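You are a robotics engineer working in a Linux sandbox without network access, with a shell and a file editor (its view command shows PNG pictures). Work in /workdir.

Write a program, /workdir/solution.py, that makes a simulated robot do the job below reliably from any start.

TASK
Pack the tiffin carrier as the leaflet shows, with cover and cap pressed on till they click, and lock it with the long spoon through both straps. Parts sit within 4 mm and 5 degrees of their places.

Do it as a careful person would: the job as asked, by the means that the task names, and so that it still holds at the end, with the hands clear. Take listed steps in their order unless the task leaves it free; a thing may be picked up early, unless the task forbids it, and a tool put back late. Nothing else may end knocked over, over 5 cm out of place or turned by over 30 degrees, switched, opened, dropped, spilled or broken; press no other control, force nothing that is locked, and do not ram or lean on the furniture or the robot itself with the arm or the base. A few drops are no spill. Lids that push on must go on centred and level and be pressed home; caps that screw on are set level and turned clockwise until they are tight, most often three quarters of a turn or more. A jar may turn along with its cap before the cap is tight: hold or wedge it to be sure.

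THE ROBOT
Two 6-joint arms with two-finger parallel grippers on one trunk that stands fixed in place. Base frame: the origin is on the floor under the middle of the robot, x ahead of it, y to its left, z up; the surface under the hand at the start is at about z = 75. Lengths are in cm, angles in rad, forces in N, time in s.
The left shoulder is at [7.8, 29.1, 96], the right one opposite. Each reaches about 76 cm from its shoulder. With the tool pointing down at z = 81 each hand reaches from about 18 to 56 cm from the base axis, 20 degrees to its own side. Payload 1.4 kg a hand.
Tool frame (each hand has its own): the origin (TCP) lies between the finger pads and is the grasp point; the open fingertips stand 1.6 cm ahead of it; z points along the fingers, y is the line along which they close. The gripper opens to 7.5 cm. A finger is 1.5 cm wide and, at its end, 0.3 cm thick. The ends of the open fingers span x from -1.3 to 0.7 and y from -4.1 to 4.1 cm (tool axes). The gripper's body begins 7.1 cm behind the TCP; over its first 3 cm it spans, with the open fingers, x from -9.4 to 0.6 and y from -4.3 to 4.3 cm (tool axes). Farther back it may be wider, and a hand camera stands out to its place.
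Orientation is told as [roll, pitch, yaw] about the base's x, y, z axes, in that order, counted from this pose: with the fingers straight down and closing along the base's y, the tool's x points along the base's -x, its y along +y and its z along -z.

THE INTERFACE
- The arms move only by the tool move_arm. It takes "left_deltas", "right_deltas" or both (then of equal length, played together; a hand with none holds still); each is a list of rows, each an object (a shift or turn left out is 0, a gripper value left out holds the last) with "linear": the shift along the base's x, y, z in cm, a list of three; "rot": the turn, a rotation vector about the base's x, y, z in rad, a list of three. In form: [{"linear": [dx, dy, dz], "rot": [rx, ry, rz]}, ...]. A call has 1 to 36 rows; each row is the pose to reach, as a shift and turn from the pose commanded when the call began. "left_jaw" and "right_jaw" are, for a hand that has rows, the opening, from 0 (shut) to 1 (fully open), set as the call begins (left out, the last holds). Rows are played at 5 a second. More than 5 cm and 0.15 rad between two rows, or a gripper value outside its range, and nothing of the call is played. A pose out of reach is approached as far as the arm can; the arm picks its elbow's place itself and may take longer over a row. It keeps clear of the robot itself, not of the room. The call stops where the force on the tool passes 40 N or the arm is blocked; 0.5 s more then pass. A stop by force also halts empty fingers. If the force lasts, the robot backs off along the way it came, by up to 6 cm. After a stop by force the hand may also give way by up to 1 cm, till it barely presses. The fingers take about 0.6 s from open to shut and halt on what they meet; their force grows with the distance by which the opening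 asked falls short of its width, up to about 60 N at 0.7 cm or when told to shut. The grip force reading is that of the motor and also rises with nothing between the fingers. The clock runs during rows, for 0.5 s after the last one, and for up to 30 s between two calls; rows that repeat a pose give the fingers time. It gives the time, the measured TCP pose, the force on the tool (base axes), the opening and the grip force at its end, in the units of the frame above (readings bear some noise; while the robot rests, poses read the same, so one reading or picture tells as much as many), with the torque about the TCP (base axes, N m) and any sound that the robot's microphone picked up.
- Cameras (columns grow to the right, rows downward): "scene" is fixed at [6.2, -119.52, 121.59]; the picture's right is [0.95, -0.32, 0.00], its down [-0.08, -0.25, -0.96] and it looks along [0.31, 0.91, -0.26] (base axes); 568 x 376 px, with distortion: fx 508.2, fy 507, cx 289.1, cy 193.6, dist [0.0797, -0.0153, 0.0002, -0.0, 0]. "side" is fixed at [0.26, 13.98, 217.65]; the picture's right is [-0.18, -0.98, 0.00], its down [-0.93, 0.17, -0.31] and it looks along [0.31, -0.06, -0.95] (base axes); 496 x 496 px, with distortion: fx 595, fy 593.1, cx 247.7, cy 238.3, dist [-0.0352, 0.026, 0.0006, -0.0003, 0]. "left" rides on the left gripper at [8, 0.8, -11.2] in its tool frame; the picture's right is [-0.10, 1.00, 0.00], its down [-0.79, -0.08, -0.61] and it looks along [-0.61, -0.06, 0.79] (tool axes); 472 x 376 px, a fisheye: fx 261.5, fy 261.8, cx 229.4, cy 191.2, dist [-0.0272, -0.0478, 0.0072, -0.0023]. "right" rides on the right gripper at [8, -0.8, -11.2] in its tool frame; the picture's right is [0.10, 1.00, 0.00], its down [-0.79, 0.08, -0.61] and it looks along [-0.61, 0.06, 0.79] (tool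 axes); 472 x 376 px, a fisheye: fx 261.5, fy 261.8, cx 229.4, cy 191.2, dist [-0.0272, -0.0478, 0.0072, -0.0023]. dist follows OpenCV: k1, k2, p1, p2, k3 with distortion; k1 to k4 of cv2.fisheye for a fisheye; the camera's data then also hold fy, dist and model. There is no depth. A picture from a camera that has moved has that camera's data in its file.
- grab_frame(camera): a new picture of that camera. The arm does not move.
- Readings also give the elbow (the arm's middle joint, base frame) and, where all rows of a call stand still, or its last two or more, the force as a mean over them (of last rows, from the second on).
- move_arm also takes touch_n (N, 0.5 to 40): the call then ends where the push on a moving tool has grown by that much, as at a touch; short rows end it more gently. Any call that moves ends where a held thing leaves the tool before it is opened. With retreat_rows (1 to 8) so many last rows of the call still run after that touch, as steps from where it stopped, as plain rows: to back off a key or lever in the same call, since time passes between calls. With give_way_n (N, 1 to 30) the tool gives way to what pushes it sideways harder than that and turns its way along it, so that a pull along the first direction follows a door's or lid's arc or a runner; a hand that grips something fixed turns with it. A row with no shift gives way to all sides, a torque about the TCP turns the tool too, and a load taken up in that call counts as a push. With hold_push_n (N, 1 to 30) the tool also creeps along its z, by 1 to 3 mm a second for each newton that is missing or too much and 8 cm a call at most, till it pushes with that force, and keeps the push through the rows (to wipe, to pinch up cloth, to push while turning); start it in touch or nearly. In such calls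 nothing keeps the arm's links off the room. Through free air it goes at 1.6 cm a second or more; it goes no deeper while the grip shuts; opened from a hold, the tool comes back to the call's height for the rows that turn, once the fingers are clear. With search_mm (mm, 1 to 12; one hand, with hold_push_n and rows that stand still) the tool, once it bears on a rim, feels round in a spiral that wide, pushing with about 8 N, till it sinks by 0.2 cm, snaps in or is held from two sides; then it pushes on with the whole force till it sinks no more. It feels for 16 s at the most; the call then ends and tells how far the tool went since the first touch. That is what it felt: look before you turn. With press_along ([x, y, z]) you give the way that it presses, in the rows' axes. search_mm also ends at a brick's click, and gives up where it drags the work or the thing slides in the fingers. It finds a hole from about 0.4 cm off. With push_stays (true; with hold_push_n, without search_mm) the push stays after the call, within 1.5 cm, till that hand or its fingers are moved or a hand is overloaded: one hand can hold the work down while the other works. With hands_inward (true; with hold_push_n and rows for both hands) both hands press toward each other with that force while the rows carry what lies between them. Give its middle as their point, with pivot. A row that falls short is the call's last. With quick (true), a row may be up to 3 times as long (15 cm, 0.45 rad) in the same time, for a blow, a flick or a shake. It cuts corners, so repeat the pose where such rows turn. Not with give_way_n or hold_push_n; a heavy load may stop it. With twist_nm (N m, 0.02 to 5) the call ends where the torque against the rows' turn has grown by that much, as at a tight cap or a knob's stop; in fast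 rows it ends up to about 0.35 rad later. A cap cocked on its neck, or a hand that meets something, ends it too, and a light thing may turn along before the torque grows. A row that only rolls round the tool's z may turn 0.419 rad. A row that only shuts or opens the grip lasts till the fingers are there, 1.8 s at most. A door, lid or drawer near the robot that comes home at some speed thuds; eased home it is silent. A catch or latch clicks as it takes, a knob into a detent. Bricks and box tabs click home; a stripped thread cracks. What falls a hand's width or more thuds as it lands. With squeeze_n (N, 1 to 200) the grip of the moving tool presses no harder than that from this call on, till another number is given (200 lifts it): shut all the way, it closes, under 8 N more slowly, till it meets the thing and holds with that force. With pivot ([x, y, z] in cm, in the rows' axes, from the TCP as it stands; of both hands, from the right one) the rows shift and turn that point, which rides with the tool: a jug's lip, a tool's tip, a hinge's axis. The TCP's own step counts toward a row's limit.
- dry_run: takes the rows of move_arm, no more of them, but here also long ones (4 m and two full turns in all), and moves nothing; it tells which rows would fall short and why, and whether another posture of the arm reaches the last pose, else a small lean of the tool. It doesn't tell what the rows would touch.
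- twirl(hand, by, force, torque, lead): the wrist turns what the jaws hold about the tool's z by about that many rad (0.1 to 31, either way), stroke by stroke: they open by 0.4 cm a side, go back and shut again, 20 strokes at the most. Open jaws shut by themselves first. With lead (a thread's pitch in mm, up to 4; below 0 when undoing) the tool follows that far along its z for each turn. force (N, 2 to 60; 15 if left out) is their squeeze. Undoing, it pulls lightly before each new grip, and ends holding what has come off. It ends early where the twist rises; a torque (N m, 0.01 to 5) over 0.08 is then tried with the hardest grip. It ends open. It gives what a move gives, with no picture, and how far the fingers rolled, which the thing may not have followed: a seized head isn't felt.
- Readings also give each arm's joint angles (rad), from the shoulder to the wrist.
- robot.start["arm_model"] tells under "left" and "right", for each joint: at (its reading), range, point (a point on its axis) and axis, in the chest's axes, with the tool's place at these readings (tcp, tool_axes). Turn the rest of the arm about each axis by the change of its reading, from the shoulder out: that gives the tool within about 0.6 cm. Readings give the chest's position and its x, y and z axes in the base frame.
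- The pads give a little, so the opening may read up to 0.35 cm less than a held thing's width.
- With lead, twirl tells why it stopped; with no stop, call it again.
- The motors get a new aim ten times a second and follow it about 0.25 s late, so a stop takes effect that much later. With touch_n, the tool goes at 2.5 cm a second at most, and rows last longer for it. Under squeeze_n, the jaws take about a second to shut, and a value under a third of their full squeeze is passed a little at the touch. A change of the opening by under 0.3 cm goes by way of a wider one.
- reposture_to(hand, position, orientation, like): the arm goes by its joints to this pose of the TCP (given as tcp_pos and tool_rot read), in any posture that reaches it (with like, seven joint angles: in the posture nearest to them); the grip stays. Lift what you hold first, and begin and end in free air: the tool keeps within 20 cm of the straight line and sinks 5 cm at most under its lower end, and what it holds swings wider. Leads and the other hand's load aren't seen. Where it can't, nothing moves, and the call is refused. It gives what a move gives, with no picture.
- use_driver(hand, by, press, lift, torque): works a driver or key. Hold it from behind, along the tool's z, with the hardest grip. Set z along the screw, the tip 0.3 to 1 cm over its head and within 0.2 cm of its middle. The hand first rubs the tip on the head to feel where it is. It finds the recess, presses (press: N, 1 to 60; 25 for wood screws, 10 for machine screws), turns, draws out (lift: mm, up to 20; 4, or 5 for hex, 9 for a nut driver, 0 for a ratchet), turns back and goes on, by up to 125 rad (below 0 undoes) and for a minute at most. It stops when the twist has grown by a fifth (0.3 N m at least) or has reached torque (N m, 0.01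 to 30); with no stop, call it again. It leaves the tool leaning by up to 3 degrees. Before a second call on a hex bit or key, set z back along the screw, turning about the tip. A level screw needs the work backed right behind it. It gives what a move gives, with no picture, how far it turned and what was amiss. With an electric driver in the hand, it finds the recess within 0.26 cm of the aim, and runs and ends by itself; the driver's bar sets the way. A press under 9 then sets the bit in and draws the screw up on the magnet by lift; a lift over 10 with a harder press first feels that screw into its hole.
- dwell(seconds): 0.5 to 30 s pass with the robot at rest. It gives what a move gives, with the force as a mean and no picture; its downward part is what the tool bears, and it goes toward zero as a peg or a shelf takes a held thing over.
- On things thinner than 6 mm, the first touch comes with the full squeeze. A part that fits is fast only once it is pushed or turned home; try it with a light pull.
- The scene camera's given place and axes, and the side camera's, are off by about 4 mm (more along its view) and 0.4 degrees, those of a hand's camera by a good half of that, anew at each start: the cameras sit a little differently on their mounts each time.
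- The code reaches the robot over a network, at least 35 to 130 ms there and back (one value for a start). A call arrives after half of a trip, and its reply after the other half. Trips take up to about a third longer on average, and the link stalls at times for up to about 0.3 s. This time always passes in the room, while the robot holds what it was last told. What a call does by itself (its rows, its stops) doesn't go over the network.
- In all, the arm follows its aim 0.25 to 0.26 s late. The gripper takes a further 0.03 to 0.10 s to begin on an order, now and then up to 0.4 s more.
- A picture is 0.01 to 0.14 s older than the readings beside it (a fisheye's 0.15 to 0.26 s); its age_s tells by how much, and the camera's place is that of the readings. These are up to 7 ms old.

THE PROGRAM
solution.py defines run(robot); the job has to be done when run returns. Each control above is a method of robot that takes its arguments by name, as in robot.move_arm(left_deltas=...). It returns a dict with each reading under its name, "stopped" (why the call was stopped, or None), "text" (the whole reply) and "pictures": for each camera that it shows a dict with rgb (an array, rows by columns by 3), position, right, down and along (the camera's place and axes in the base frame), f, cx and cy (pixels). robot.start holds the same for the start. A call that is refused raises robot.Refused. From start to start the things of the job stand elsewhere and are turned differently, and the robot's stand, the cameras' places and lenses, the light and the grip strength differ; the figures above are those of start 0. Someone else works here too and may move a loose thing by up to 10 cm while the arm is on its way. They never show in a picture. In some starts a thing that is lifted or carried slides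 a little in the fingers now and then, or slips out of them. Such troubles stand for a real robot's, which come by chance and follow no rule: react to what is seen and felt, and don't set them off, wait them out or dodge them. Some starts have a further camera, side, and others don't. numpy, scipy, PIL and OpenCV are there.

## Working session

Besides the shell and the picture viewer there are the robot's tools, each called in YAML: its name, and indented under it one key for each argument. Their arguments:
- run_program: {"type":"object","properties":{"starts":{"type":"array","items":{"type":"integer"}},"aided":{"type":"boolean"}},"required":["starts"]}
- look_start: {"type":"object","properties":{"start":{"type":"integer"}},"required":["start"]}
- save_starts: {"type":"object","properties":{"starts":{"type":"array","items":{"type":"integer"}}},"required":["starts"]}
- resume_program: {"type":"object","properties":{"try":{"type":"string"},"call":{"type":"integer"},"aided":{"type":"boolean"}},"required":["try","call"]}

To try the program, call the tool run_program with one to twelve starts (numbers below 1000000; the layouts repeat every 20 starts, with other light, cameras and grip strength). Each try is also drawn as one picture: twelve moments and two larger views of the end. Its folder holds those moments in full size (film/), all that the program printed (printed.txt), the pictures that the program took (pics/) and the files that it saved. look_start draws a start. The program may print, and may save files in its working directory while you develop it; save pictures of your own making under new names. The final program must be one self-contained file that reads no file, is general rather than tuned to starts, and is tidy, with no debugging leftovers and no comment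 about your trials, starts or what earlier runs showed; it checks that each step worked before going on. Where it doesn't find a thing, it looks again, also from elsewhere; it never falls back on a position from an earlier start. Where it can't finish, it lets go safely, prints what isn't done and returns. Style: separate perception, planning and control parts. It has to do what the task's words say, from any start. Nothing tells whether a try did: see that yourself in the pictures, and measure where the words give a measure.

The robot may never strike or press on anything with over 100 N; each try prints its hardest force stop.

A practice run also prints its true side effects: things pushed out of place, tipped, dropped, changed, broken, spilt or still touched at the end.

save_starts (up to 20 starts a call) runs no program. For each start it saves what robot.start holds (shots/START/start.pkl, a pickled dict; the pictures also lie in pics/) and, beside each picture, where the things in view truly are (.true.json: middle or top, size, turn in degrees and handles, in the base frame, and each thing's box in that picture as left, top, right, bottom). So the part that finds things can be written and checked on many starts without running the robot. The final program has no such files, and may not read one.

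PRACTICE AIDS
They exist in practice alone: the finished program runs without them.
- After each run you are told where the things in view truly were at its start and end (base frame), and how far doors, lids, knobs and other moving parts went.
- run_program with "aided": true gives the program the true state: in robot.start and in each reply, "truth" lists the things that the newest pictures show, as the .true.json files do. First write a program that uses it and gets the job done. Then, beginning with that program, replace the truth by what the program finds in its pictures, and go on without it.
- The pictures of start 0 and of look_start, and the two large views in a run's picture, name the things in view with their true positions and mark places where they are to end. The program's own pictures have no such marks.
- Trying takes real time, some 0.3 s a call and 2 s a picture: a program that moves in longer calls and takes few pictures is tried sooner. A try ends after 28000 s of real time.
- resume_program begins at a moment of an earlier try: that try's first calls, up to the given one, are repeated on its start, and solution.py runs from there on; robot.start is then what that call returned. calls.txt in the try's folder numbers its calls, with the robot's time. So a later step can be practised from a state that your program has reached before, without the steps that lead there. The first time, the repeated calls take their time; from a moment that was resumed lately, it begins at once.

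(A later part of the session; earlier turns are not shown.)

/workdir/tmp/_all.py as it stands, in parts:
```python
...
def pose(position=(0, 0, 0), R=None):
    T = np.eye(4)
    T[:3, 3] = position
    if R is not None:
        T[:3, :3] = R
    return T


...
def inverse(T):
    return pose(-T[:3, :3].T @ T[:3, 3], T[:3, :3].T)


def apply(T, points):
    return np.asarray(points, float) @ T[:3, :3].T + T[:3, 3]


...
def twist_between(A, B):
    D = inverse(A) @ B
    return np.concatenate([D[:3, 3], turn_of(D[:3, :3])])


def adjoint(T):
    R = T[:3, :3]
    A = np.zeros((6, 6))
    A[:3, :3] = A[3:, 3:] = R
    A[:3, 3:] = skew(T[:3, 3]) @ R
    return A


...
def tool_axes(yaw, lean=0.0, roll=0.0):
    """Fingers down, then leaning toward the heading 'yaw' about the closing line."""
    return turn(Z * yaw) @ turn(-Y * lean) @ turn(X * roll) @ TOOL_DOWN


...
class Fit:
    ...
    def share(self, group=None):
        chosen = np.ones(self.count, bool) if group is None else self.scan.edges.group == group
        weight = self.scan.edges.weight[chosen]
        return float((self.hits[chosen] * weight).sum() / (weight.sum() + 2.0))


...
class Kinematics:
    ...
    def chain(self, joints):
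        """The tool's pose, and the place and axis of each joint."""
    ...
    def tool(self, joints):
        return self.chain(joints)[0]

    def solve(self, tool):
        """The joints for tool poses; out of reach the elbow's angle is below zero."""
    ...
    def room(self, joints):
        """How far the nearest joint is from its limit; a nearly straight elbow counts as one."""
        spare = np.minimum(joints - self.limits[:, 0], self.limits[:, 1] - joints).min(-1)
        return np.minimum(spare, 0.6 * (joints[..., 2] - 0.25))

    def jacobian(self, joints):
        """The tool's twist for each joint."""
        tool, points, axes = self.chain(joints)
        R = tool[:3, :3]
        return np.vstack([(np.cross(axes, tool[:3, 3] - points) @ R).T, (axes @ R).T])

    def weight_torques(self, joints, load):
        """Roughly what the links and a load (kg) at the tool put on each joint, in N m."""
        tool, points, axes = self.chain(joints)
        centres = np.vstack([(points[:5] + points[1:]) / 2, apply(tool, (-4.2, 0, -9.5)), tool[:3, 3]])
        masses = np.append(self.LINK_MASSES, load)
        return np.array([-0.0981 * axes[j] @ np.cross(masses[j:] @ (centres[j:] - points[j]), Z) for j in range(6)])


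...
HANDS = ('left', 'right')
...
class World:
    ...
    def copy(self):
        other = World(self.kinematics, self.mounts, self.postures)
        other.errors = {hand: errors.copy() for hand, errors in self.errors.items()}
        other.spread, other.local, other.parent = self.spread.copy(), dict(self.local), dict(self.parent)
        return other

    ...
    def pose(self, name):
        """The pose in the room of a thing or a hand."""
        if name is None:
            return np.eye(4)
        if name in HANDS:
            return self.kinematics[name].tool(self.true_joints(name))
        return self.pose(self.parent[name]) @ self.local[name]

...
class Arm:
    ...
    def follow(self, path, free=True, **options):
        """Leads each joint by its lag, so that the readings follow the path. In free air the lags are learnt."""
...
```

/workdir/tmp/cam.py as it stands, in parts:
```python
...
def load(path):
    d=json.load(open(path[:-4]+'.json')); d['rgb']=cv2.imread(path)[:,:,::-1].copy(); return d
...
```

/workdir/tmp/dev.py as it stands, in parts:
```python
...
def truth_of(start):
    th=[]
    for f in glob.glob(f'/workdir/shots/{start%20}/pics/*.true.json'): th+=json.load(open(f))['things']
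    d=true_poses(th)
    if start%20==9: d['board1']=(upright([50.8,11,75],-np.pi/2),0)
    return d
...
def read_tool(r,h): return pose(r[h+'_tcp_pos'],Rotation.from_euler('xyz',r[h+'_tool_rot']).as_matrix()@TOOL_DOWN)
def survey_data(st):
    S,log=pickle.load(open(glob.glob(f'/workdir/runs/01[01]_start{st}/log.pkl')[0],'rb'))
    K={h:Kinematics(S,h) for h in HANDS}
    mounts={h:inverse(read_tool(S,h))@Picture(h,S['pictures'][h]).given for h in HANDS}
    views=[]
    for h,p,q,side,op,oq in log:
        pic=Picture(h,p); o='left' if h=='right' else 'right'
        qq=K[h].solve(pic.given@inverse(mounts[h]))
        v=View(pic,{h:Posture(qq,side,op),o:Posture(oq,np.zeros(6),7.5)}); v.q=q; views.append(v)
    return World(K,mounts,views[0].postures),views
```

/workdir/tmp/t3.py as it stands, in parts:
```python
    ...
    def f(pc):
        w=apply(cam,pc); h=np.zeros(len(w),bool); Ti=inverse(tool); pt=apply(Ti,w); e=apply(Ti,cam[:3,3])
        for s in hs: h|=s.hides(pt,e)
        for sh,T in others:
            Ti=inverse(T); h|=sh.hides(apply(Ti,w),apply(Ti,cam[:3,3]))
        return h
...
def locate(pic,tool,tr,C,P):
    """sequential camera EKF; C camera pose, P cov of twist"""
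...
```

View /workdir/tmp/a.jpg

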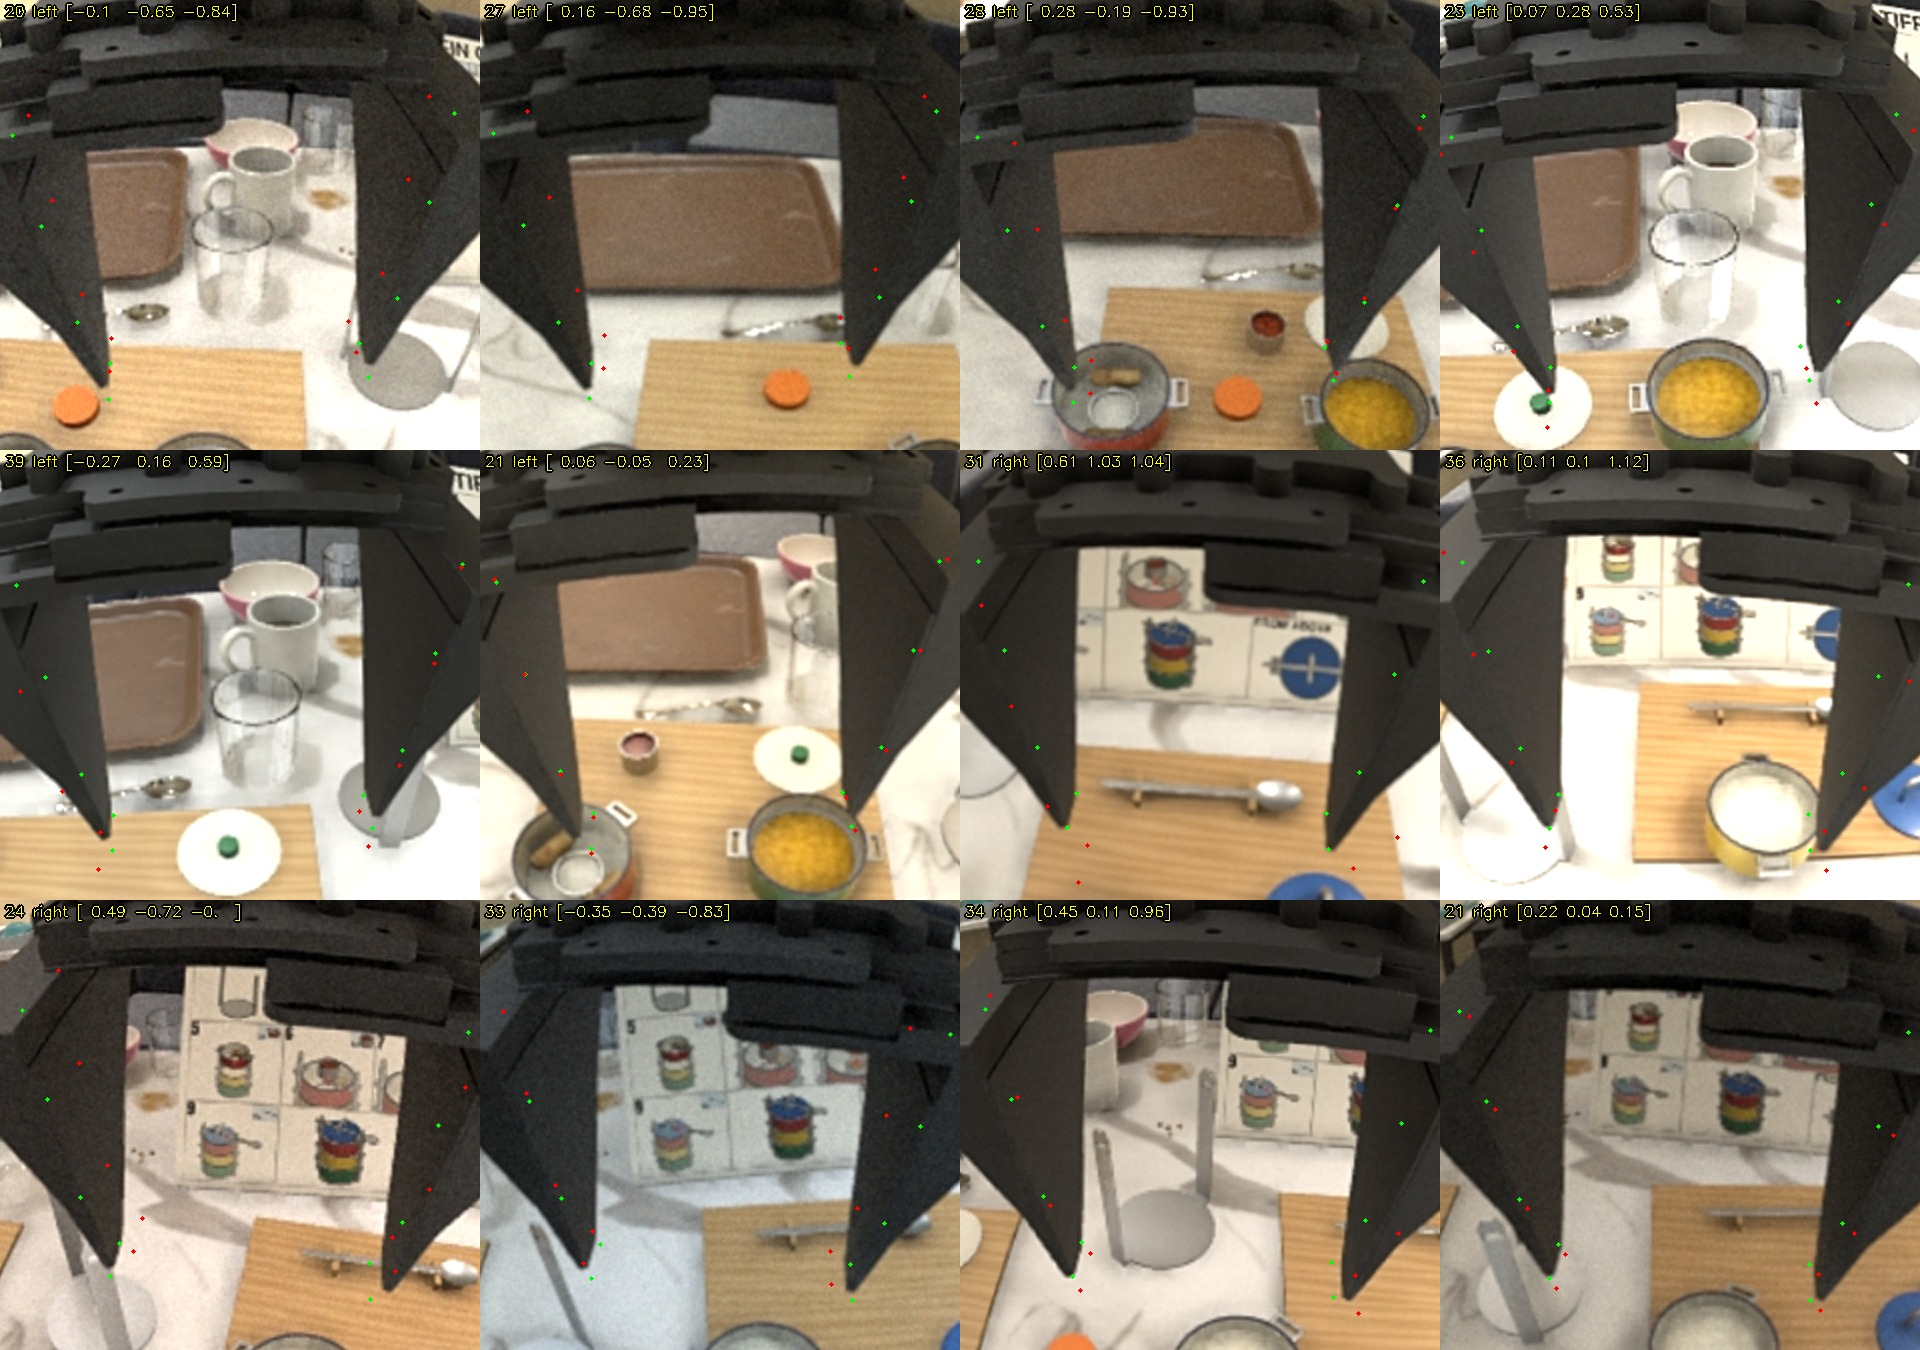

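```bash
cd /workdir; cat > solution.py <<'E'
import sys; sys.path.insert(0,'/workdir/tmp')
from dev import *
def run(robot):
    arms={h:Arm(robot,h) for h in ('left','right')}; log=[]
    def go(h,q):
        a=arms[h]
        n=int(np.abs(q-a.joints).max()/0.05)+3; u=np.arange(1,n+1)/n; u=u*u*(3-2*u)
        r=a.follow(a.joints+u[:,None]*(q-a.joints))
        if r['stopped']: print(r['stopped'])
    def look(h):
        a=arms[h]; p=robot.grab_frame(camera=h)['pictures'][h]
        log.append((h,p,a.joints.copy(),a.side.copy(),a.opening,arms['left' if h=='right' else 'right'].joints.copy()))
    park={h:arms[h].kinematics.solve(pose((24,s*46,103),tool_axes(s*.2,.12))) for h,s in (('left',1),('right',-1))}
    rng=np.random.default_rng(3); yc=robot.start['pictures']['side']['position'][1]*0
    go('right',park['right'])
    for h,s in (('left',1),('right',-1)):
        K=arms[h].kinematics; Q=[]
        while len(Q)<22:
            T=pose((rng.uniform(26,44),s*rng.uniform(-8,36),rng.uniform(97,103)),tool_axes(rng.uniform(-2.2,2.2),rng.uniform(-.15,.6),rng.uniform(-.35,.35)))
            q=K.solve(T); cam=apply(T,(8,0,-11.2)); d=T[:3,:3]@(-.25,0,.97); hit=cam+d*(cam[2]-76)/-d[2]
            if K.room(q)>0.08 and 30<hit[0]<52 and -40<hit[1]<32 and abs(q[5])<1.9 and cam[0]>16: Q.append(q)
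        Q.sort(key=lambda q:q[5])
        for q in Q: go(h,q); look(h)
        go(h,park[h])
    pickle.dump(({k:v for k,v in robot.start.items()},log),open('log.pkl','wb'))
E
```

```text
(no output)
```

run_program:
  starts: [31,27,24]

```text
start 31: the program ran to its end; ended at 186 s after 92 calls; force stops 0; side effects: none; picture: runs/012_start31/film.png
truly, at the start (base frame, cm): carrier frame middle [49.1, 0.7, 82.6], turned -84.0 degrees; dal tin middle [25.9, 7.6, 77.0], turned -51.0 degrees; rice tin middle [27.9, -14.5, 77.8], turned -84.0 degrees; bread tin middle [26.0, 42.7, 77.8], turned -140.0 degrees; pickle pot middle [31.3, 24.2, 77.1], turned 152.0 degrees; carrier lid middle [32.8, -31.3, 77.8], turned -92.0 degrees; locking spoon middle [44.9, -21.8, 76.9], turned -92.0 degrees; dal cover middle [41.7, 16.3, 76.5], turned 171.0 degrees; pot cap middle [44.5, 48.4, 75.9], turned -156.0 degrees; first tiffin board middle [34.9, 30.4, 75.4], turned -89.0 degrees; second tiffin board middle [38.8, -23.6, 76.0], turned -92.0 degrees; tumbler middle [53.0, 19.5, 79.6], turned -90.0 degrees; teaspoon middle [49.5, 33.0, 75.7], turned -84.0 degrees; toothpick holder middle [27.9, -46.1, 76.4], turned -46.0 degrees
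truly, at the end (base frame, cm): carrier frame middle [49.1, 0.7, 82.6], turned -84.0 degrees; dal tin middle [25.9, 7.6, 77.0], turned -51.0 degrees; rice tin middle [27.9, -14.5, 77.8], turned -84.0 degrees; bread tin middle [26.0, 42.7, 77.8], turned -140.0 degrees; pickle pot middle [31.3, 24.2, 77.1], turned 152.0 degrees; carrier lid middle [32.8, -31.3, 77.8], turned -92.0 degrees; locking spoon middle [44.9, -21.8, 76.9], turned -92.0 degrees; dal cover middle [41.7, 16.3, 76.5], turned 171.0 degrees; pot cap middle [44.5, 48.4, 75.9], turned -156.0 degrees; toothpick holder middle [27.9, -46.1, 76.4], turned -46.0 degrees; holder cap middle [25.5, -48.4, 76.4], turned -49.0 degrees; curry plate middle [29.6, -61.7, 76.4], turned -50.0 degrees; first tiffin board middle [34.9, 30.4, 75.4], turned -89.0 degrees; jug lid middle [48.2, -70.2, 97.0], turned 28.0 degrees; second tiffin board middle [38.8, -23.6, 76.0], turned -92.0 degrees; water jug middle [46.0, -71.4, 85.9], turned 28.0 degrees

start 27: the program ran to its end; ended at 178 s after 92 calls; force stops 0; side effects: none; picture: runs/012_start27/film.png
truly, at the start (base frame, cm): carrier frame middle [50.4, -14.5, 82.6], turned -131.0 degrees; dal tin middle [32.9, 2.5, 77.8], turned -153.0 degrees; rice tin middle [40.6, -28.7, 77.8], turned -179.0 degrees; bread tin middle [32.5, 27.9, 77.7], turned -114.0 degrees; pickle pot middle [51.0, 34.4, 76.3], turned -119.0 degrees; carrier lid middle [34.9, -51.5, 77.8], turned 104.0 degrees; locking spoon middle [49.7, -41.2, 76.9], turned -93.0 degrees; dal cover middle [33.3, -15.9, 75.7], turned 59.0 degrees; pot cap middle [45.7, 13.8, 76.3], turned 59.0 degrees; first tiffin board middle [40.8, 11.0, 75.4], turned -90.0 degrees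; teaspoon middle [54.5, 13.0, 75.7], turned -84.0 degrees; tumbler middle [58.0, -0.5, 79.6], turned -90.0 degrees; second tiffin board middle [43.6, -43.0, 76.0], turned -93.0 degrees
truly, at the end (base frame, cm): carrier frame middle [45.1, -12.9, 82.6], turned -131.0 degrees; dal tin middle [32.9, 2.5, 77.8], turned -153.0 degrees; rice tin middle [40.6, -28.7, 77.8], turned -179.0 degrees; bread tin middle [32.5, 27.9, 77.7], turned -114.0 degrees; pickle pot middle [51.0, 34.4, 76.3], turned -119.0 degrees; carrier lid middle [34.9, -51.5, 77.8], turned 104.0 degrees; locking spoon middle [49.7, -41.2, 76.9], turned -93.0 degrees; dal cover middle [33.3, -15.9, 75.7], turned 59.0 degrees; pot cap middle [45.7, 13.8, 76.3], turned 59.0 degrees; second tiffin board middle [43.6, -43.0, 76.0], turned -93.0 degrees; toothpick holder middle [32.8, -66.1, 76.4], turned -46.0 degrees; holder cap middle [30.4, -68.4, 76.4], turned -49.0 degrees

start 24: the program ran to its end; ended at 188 s after 93 calls; force stops 0; side effects: none; picture: runs/012_start24/film.png
truly, at the start (base frame, cm): carrier frame middle [41.9, -6.7, 82.6], turned 35.0 degrees; dal tin middle [32.7, 25.0, 77.8], turned -122.0 degrees; rice tin middle [34.3, -23.8, 77.8], turned -121.0 degrees; bread tin middle [40.4, 43.5, 77.0], turned -162.0 degrees; pickle pot middle [53.0, 36.4, 76.9], turned -14.0 degrees; carrier lid middle [35.0, -43.5, 77.8], turned 88.0 degrees; locking spoon middle [49.2, -32.8, 76.9], turned -95.0 degrees; dal cover middle [47.3, 12.5, 76.5], turned -90.0 degrees; pot cap middle [37.6, 7.7, 76.3], turned 153.0 degrees; second tiffin board middle [43.0, -34.2, 76.0], turned -95.0 degrees; first tiffin board middle [40.8, 21.0, 75.4], turned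 -90.0 degrees; tumbler middle [58.0, 9.5, 79.6], turned -90.0 degrees; teaspoon middle [54.5, 23.0, 75.7], turned -84.0 degrees
truly, at the end (base frame, cm): carrier frame middle [41.9, -6.7, 82.6], turned 35.0 degrees; dal tin middle [32.7, 25.0, 77.8], turned -122.0 degrees; rice tin middle [34.3, -23.8, 77.8], turned -121.0 degrees; bread tin middle [40.4, 43.5, 77.0], turned -162.0 degrees; pickle pot middle [53.0, 36.4, 76.9], turned -14.0 degrees; carrier lid middle [35.0, -43.5, 77.8], turned 88.0 degrees; locking spoon middle [49.2, -32.8, 76.9], turned -95.0 degrees; dal cover middle [47.3, 12.5, 76.5], turned -90.0 degrees; pot cap middle [37.6, 7.7, 76.3], turned 153.0 degrees; toothpick holder middle [32.8, -56.1, 76.4], turned -46.0 degrees; holder cap middle [30.4, -58.4, 76.4], turned -49.0 degrees; second tiffin board middle [43.0, -34.2, 76.0], turned -95.0 degrees; curry plate middle [34.6, -71.7, 76.4], turned -50.0 degrees; first tiffin board middle [40.8, 21.0, 75.4], turned -90.0 degrees; jug lid middle [53.2, -80.2, 97.0], turned 28.0 degrees
```

```bash
cd /workdir/tmp; sed -i "s#runs/01\[01\]_start{st}/log.pkl')\[0\]#runs/{run}_start{st}/log.pkl')[0]#; s/def survey_data(st):/def survey_data(st,run='01[01]'):/" dev.py; cat > c2.py <<'E'
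from dev import *
import t3
for st in (31,27,24):
    W,views=survey_data(st,'012'); tr=truth_of(st); D=[]
    if st==27: del tr['frame']
    for v in views:
        h=v.hand; pic=v.picture; po=v.postures[h]; K=W.kinematics[h]; tool=K.tool(po.joints); A=adjoint(inverse(W.mounts[h]))
        P=A@np.diag([.6,.6,.6,.05,.05,.05])**2@A.T
        C,P,out=t3.locate(pic,tool,tr,pic.given,P)
        if len(out)<3: continue
        D.append(dict(h=h,q=po.joints,side=po.side,J=K.jacobian(po.joints),A=A,chain=K.chain(po.joints),e=twist_between(pic.given,C),tau=K.weight_torques(po.joints,0),
          fits={n:(f.relative,f.information,f.share(),f.count) for n,f in out.items()},given=pic.given,C=C,tool=tool))
        if st==31 and h=='right':
            tt=C@inverse(W.mounts[h]); print(po.joints,'tool',twist_between(tool,tt)*[10,10,10,1e3,1e3,1e3],'world',(tt-tool)[:3,3]*10,len(out))
    pickle.dump(D,open(f'D{st}.pkl','wb'))
E
cat > c3.py <<'E'
from dev import *
from t4 import solve
np.set_printoptions(precision=1)
F=dict(off=(lambda d:d['A']@d['J'],[.03]*6), cam=(lambda d:np.eye(6),[.15]*3+[.004]*3),
 tau=(lambda d:d['A']@d['J']*d['tau'],[.003,.003,.003,.015,.015,.015]), side=(lambda d:d['A']@d['J']*d['side'],[.002]*6),
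 toolp=(lambda d:d['A'][:,:3],[1]*3), toolr=(lambda d:d['A'][:,3:],[.04]*3),
 basep=(lambda d:adjoint(inverse(d['given']))[:,:3],[1]*3), baser=(lambda d:adjoint(inverse(d['given'])@pose((6,0,96)))[:,3:],[.02]*3),
 gain=(lambda d:d['A']@d['J']*(d['q']-[0,.4,1.2,1.3,0,0]),[.02]*6))
if __name__=='__main__':
 for st in (31,27,24):
  A=pickle.load(open(f'D{st}.pkl','rb'))
  for h in HANDS:
    D=[d for d in A if d['h']==h]; print(st,h,len(D))
    for m in sys.argv[1:]:
        ks=m.split(','); ft=lambda d:np.hstack([F[k][0](d) for k in ks]); pr=sum((F[k][1] for k in ks),[])
        x,sd,c,nu,ob=solve(st,h,D,ft,pr,(0.05,0.002)); i=0; s=''
        for k in ks:
            n=len(F[k][1]); sc=np.where(np.array(F[k][1])>.1,10,1e3); s+=' %s%s'%(k,x[i:i+n]*sc) if m==sys.argv[-1] else ''; i+=n
        print('  ',m,int(c),'nu',nu.std(0)*[10,10,10,1e3,1e3,1e3],s)
E
export OMP_NUM_THREADS=1 OPENBLAS_NUM_THREADS=1; python c2.py; python c3.py off,cam,tau,side off,cam,tau,side,toolp off,cam,tau,side,basep cam,tau,side,toolp,toolr off,cam,tau,side,toolp,toolr,basep,baser,gain  off,cam,tau,side,toolp,toolr
```

```text
[ 0.63 -0.04  1.58  1.36  0.17 -1.54] tool [  8.87   4.62   7.37 -95.8    0.88 -29.88] world [ 3.01 -9.93 -6.83] 6
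[ 0.36  0.18  1.25  1.28 -0.3  -1.26] tool [  8.52   2.78   5.72 -88.88  27.49   6.18] world [ 0.27 -5.47 -9.12] 9
[ 0.7  -0.2   1.82  1.27  0.15 -0.71] tool [ 11.28  -6.7    4.36 -68.34  72.18 -31.46] world [  5.62 -12.17  -3.38] 7
[ 0.42 -0.3   1.87  1.03  0.09 -0.47] tool [  8.89  -0.59   9.04 -42.73  74.53 -29.59] world [  0.23  -5.76 -11.31] 9
[ 0.9   0.13  1.54  1.44  0.34 -0.39] tool [ 11.73  -9.56   6.05 -24.72  72.43 -38.62] world [  6.94 -14.66  -1.56] 6
[ 0.4   0.18  1.21  1.48 -0.18 -0.38] tool [  5.87  -6.11   1.5  -35.62  83.58  -2.83] world [ 0.81 -7.75 -3.64] 9
[ 0.73  0.27  1.23  1.09 -0.15 -0.35] tool [ 16.99 -11.54   4.53 -30.68  91.93  -0.99] world [  5.67 -16.14 -12.23] 6
[ 0.4   0.49  0.8   1.62 -0.06 -0.25] tool [  4.82  -5.93   1.03 -26.05  89.32 -12.76] world [ 0.1  -7.4  -2.14] 9
[1.14 0.39 1.05 1.49 0.37 0.22] tool [  9.06 -17.65   9.11  25.88  97.15 -49.61] world [ 10.96 -18.08  -5.45] 7
[ 0.27 -0.26  1.7   1.17 -0.    0.38] tool [  5.13  -6.1    7.07  32.72  81.24 -21.25] world [-1.34 -4.25 -9.68] 7
[-0.39  0.14  1.27  1.69 -0.24  0.42] tool [ 4.63  7.84 -0.55 25.39 71.72  1.52] world [2.23 8.45 2.61] 5
[0.27 0.16 1.37 1.65 0.29 0.46] tool [ -1.74  -4.24  -1.73  32.49  69.1  -34.01] world [ 0.82 -3.8   2.98] 5
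[0.7  0.25 1.3  1.36 0.27 0.55] tool [ -1.12 -14.33   5.95  50.59  80.55 -41.42] world [  4.44 -14.43  -3.73] 8
[ 0.73 -0.01  1.66  0.97  0.1   0.63] tool [  1.8  -19.41   8.76  58.92  73.84 -28.59] world [  4.67 -16.57 -12.67] 9
[-0.08 -0.29  1.7   1.33  0.08  0.7 ] tool [  6.27  -0.88   4.79  48.2   66.53 -26.99] world [-2.76  3.22 -6.71] 4
[0.42 0.42 0.99 1.63 0.38 0.75] tool [ -2.24  -9.69   3.95  47.99  58.46 -50.07] world [ -0.58 -10.63  -1.01] 4
[-0.13  0.06  1.51  1.44  0.18  0.93] tool [  4.33  -2.66   0.85  48.51  57.97 -39.8 ] world [-4.26  2.26 -1.81] 3
[0.4  0.45 1.05 1.57 0.41 1.17] tool [ -5.45  -3.51   4.14  80.67  35.33 -52.25] world [ 1.97 -7.32 -1.3 ] 4
[ 0.19  0.2   1.36  1.49 -0.08  1.22] tool [ -1.33  -4.68   2.08  77.39  23.22 -16.97] world [-3.14 -3.34 -2.65] 5
[-0.33  0.04  1.58  1.56 -0.12  1.26] tool [  6.32  -0.16  -0.49  69.73  35.05 -10.46] world [-0.01  6.22  1.26] 4
[ 0.12 -0.08  1.65  1.37 -0.11  1.38] tool [-1.95 -5.47  5.31 76.53  7.44 -7.97] world [-3.52 -2.78 -6.46] 5
31 left 22
   off,cam,tau,side 715 nu [0.7 0.5 0.8 2.4 2.5 2.4] 
   off,cam,tau,side,toolp 712 nu [0.7 0.5 0.7 2.4 2.5 2.4] 
   off,cam,tau,side,basep 220 nu [0.2 0.2 0.2 1.2 1.1 1.2] 
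   cam,tau,side,toolp,toolr 1496 nu [1.  0.6 0.8 3.3 3.  3.5] 
   off,cam,tau,side,toolp,toolr,basep,baser,gain 184 nu [0.2 0.2 0.2 0.6 0.7 0.7] 
   off,cam,tau,side,toolp,toolr 710 nu [0.7 0.5 0.7 2.4 2.5 2.4]  off[-24.6 -63.8  71.  -63.  -23.4   0.6] cam[ 0.1  0.   0.  -0.1  0.1  0. ] tau[ 0.   3.5 -4.9 10.2 22.6  2.4] side[-1.3 -0.2  1.2 -0.8 -1.5  0.1] toolp[-1.6  2.5 -0.4] toolr[-0.5 -6.  -0.7]
31 right 21
   off,cam,tau,side 1445 nu [1.2 0.9 0.9 5.3 4.7 4.7] 
   off,cam,tau,side,toolp 1439 nu [1.2 0.9 0.9 5.3 4.7 4.7] 
   off,cam,tau,side,basep 370 nu [0.3 0.3 0.4 1.8 1.  1.7] 
   cam,tau,side,toolp,toolr 2546 nu [1.3 1.1 1.4 6.5 6.1 6.2] 
   off,cam,tau,side,toolp,toolr,basep,baser,gain 272 nu [0.2 0.2 0.2 0.8 0.8 0.9] 
   off,cam,tau,side,toolp,toolr 1437 nu [1.2 0.9 0.9 5.3 4.7 4.7]  off[-22.2  68.8 -93.1  86.3  -7.1 -13.5] cam[-0.  -0.1  0.1  0.1  0.2 -0.2] tau[  0.   -2.4   5.5  12.8 -22.5  -2.8] side[-5.6 -1.9 -0.6 -2.8  1.9  0.6] toolp[ 1.8 -0.7  4.4] toolr[ -3.3   3.1 -23.5]
27 left 21
   off,cam,tau,side 460 nu [0.5 0.4 0.6 1.8 2.  1.7] 
   off,cam,tau,side,toolp 454 nu [0.5 0.4 0.6 1.8 2.  1.7] 
   off,cam,tau,side,basep 183 nu [0.2 0.2 0.2 1.2 0.8 1.3] 
   cam,tau,side,toolp,toolr 785 nu [0.7 0.4 0.8 2.1 2.1 2.3] 
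   off,cam,tau,side,toolp,toolr,basep,baser,gain 137 nu [0.2 0.2 0.2 0.6 0.4 0.6] 
   off,cam,tau,side,toolp,toolr 449 nu [0.5 0.4 0.6 1.8 2.  1.8]  off[-15.5 -48.6  43.8 -52.5 -12.8 -11.1] cam[-0.  -0.  -0.1 -0.   0.2 -0.1] tau[ 0.   3.  -3.4  8.3 24.9  0.7] side[-0.9 -0.9  0.6 -1.  -1.3 -0. ] toolp[ 3.1 -0.1 -1. ] toolr[ -4.7  -6.5 -19.7]
27 right 22
   off,cam,tau,side 582 nu [0.7 0.6 0.6 3.2 2.7 2.7] 
   off,cam,tau,side,toolp 577 nu [0.7 0.6 0.6 3.2 2.7 2.7] 
   off,cam,tau,side,basep 281 nu [0.2 0.2 0.3 1.4 1.2 1.7] 
   cam,tau,side,toolp,toolr 1746 nu [1.  0.9 0.8 8.3 5.3 5.6] 
   off,cam,tau,side,toolp,toolr,basep,baser,gain 190 nu [0.2 0.1 0.2 0.6 0.7 0.6] 
   off,cam,tau,side,toolp,toolr 574 nu [0.7 0.6 0.6 3.2 2.7 2.7]  off[-26.2  22.3 -51.4  30.4 -42.6 -18.5] cam[ 0.  -0.  -0.   0.   0.2 -0.3] tau[  0.    0.2   5.9   6.9 -29.4  -1.2] side[-3.7 -1.8 -0.6 -1.7  0.4  0.4] toolp[2.1 1.2 0.8] toolr[  2.7  -0.4 -33.8]
24 left 22
   off,cam,tau,side 324 nu [0.4 0.3 0.3 1.8 1.  1.3] 
   off,cam,tau,side,toolp 317 nu [0.4 0.3 0.3 1.8 1.  1.3] 
   off,cam,tau,side,basep 264 nu [0.3 0.2 0.3 1.9 1.  1.5] 
   cam,tau,side,toolp,toolr 1710 nu [ 0.9  1.   0.8 10.1  4.7  3.5] 
   off,cam,tau,side,toolp,toolr,basep,baser,gain 189 nu [0.2 0.2 0.2 0.8 0.6 0.7] 
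   off,cam,tau,side,toolp,toolr 315 nu [0.4 0.3 0.3 1.8 1.  1.3]  off[ 10.5 -44.5  33.6 -35.9  34.8  -5.9] cam[ 0.   0.   0.1 -0.1  0.1 -0.1] tau[ 0.   2.8 -0.5  8.6 19.5  1.9] side[-1.7 -1.2 -0.8 -0.9 -0.9  0.5] toolp[-3.9  0.1  1.6] toolr[  1.5  -5.1 -10.6]
24 right 22
   off,cam,tau,side 457 nu [0.5 0.4 0.5 2.  1.9 1.7] 
   off,cam,tau,side,toolp 451 nu [0.5 0.4 0.5 2.  1.9 1.7] 
   off,cam,tau,side,basep 211 nu [0.2 0.2 0.3 0.9 0.6 1.4] 
   cam,tau,side,toolp,toolr 1383 nu [0.8 0.6 0.6 6.3 3.8 3.5] 
   off,cam,tau,side,toolp,toolr,basep,baser,gain 186 nu [0.2 0.2 0.3 0.7 0.7 1. ] 
   off,cam,tau,side,toolp,toolr 447 nu [0.5 0.4 0.5 2.  1.9 1.7]  off[ 23.7 -31.   38.4 -38.5  33.9 -22.2] cam[ 0.   0.   0.1 -0.1  0.3 -0.3] tau[ 0.   1.3 -3.3 -0.1 34.8  1.1] side[-1.5 -0.   0.6  1.7 -0.8 -2.1] toolp[-2.3  0.8  2.4] toolr[ -1.4  -4.7 -40. ]
```

```bash
cd /workdir/tmp; export OMP_NUM_THREADS=1 OPENBLAS_NUM_THREADS=1; python c3.py off,cam,tau,side,basep,baser off,cam,tau,side,basep,toolr off,cam,tau,side,basep,gain | cut -c1-330
```

```text
31 left 22
   off,cam,tau,side,basep,baser 200 nu [0.2 0.2 0.2 0.8 0.9 0.9] 
   off,cam,tau,side,basep,toolr 219 nu [0.2 0.2 0.2 1.2 1.1 1.2] 
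   off,cam,tau,side,basep,gain 207 nu [0.2 0.2 0.2 1.  0.9 1. ]  off[ -7.9  -8.5 -15.8 -39.8 -24.   15.8] cam[ 1.9  1.3  1.3 -4.   1.1 -0.8] tau[ 0.   0.5  0.6 -5.4  3.4  0.4] side[-2.6 -0.6 -0.2 -0.3 -1.6 -0.5] basep[-15.4  -1.3  -4.5] gain[ -1.1  -1.5  -5.7 -17.3  -5.   -1.8]
31 right 21
   off,cam,tau,side,basep,baser 288 nu [0.2 0.1 0.3 0.9 0.9 0.9] 
   off,cam,tau,side,basep,toolr 370 nu [0.3 0.3 0.4 1.8 1.  1.7] 
   off,cam,tau,side,basep,gain 362 nu [0.3 0.3 0.4 1.8 1.1 1.6]  off[ -7.6 -23.5  14.4  65.1  -4.  -22.1] cam[-0.1  2.2 -0.9 -2.   2.4  1.4] tau[ 0.   2.2  3.4 12.6  2.5  1.4] side[-2.5 -1.6  0.1 -0.8  0.4 -1. ] basep[22.4  3.2  0.8] gain[ 1.7 -7.2 -6.5  2.1 -4.8  0.7]
27 left 21
   off,cam,tau,side,basep,baser 142 nu [0.2 0.2 0.2 0.6 0.4 0.6] 
   off,cam,tau,side,basep,toolr 181 nu [0.2 0.2 0.2 1.2 0.8 1.3] 
   off,cam,tau,side,basep,gain 180 nu [0.2 0.2 0.2 1.2 0.8 1.3]  off[ -0.4 -12.1 -17.1 -39.8 -15.5 -18. ] cam[ 0.1 -1.4 -1.8 -2.9  1.9  0.8] tau[ 0.   1.   0.8 -1.1  2.1  1.2] side[-2.5 -1.3 -0.7 -0.6 -1.1 -0.1] basep[-13.2  -2.5  -3.3] gain[  0.6   1.7  -1.7 -10.   -8.2  -0.1]
27 right 22
   off,cam,tau,side,basep,baser 198 nu [0.2 0.1 0.2 0.6 0.8 0.6] 
   off,cam,tau,side,basep,toolr 276 nu [0.2 0.2 0.3 1.4 1.2 1.7] 
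   off,cam,tau,side,basep,gain 269 nu [0.3 0.2 0.3 1.4 1.2 1.3]  off[-16.  -26.7  -2.   44.2 -40.7 -37.6] cam[ 2.5  0.9 -2.  -2.1 -0.7 -4.2] tau[ 0.   2.3  2.5 -3.   0.1  0.8] side[-2.9 -1.5 -0.1 -0.4 -0.4 -0.8] basep[12.7  0.6 -4.9] gain[  3.5  -5.4  -4.9 -12.2   2.2   1.1]
24 left 22
   off,cam,tau,side,basep,baser 206 nu [0.2 0.2 0.2 0.9 0.7 0.8] 
   off,cam,tau,side,basep,toolr 263 nu [0.3 0.2 0.3 1.9 1.  1.5] 
   off,cam,tau,side,basep,gain 258 nu [0.2 0.2 0.3 1.8 0.9 1.4]  off[ 10.7 -22.5   0.9 -31.9  35.4 -15.9] cam[ 0.6  1.5  4.  -4.2  0.2 -0.6] tau[0.  1.7 2.1 2.5 3.3 1. ] side[-2.6 -1.4 -1.3 -0.8 -0.5  0.3] basep[-4.5  2.5 -0.4] gain[ 0.1  3.1  3.1 -0.7 -9.6 -1.1]
24 right 22
   off,cam,tau,side,basep,baser 203 nu [0.2 0.2 0.3 0.8 0.7 1.1] 
   off,cam,tau,side,basep,toolr 203 nu [0.2 0.2 0.3 0.9 0.6 1.4] 
   off,cam,tau,side,basep,gain 206 nu [0.2 0.2 0.3 0.8 0.7 1.2]  off[  4.3 -18.9  10.9 -29.8  34.9 -76.3] cam[ 2.   0.4  2.1 -3.9  4.9 -0.3] tau[ 0.   0.5 -2.3  3.1  3.4 -0.4] side[-2.6 -0.6  0.1  0.2 -0.3 -0.8] basep[-7.   6.1 -5.7] gain[ 3.3  5.7  0.2 -0.8 -4.2 -0.9]
```

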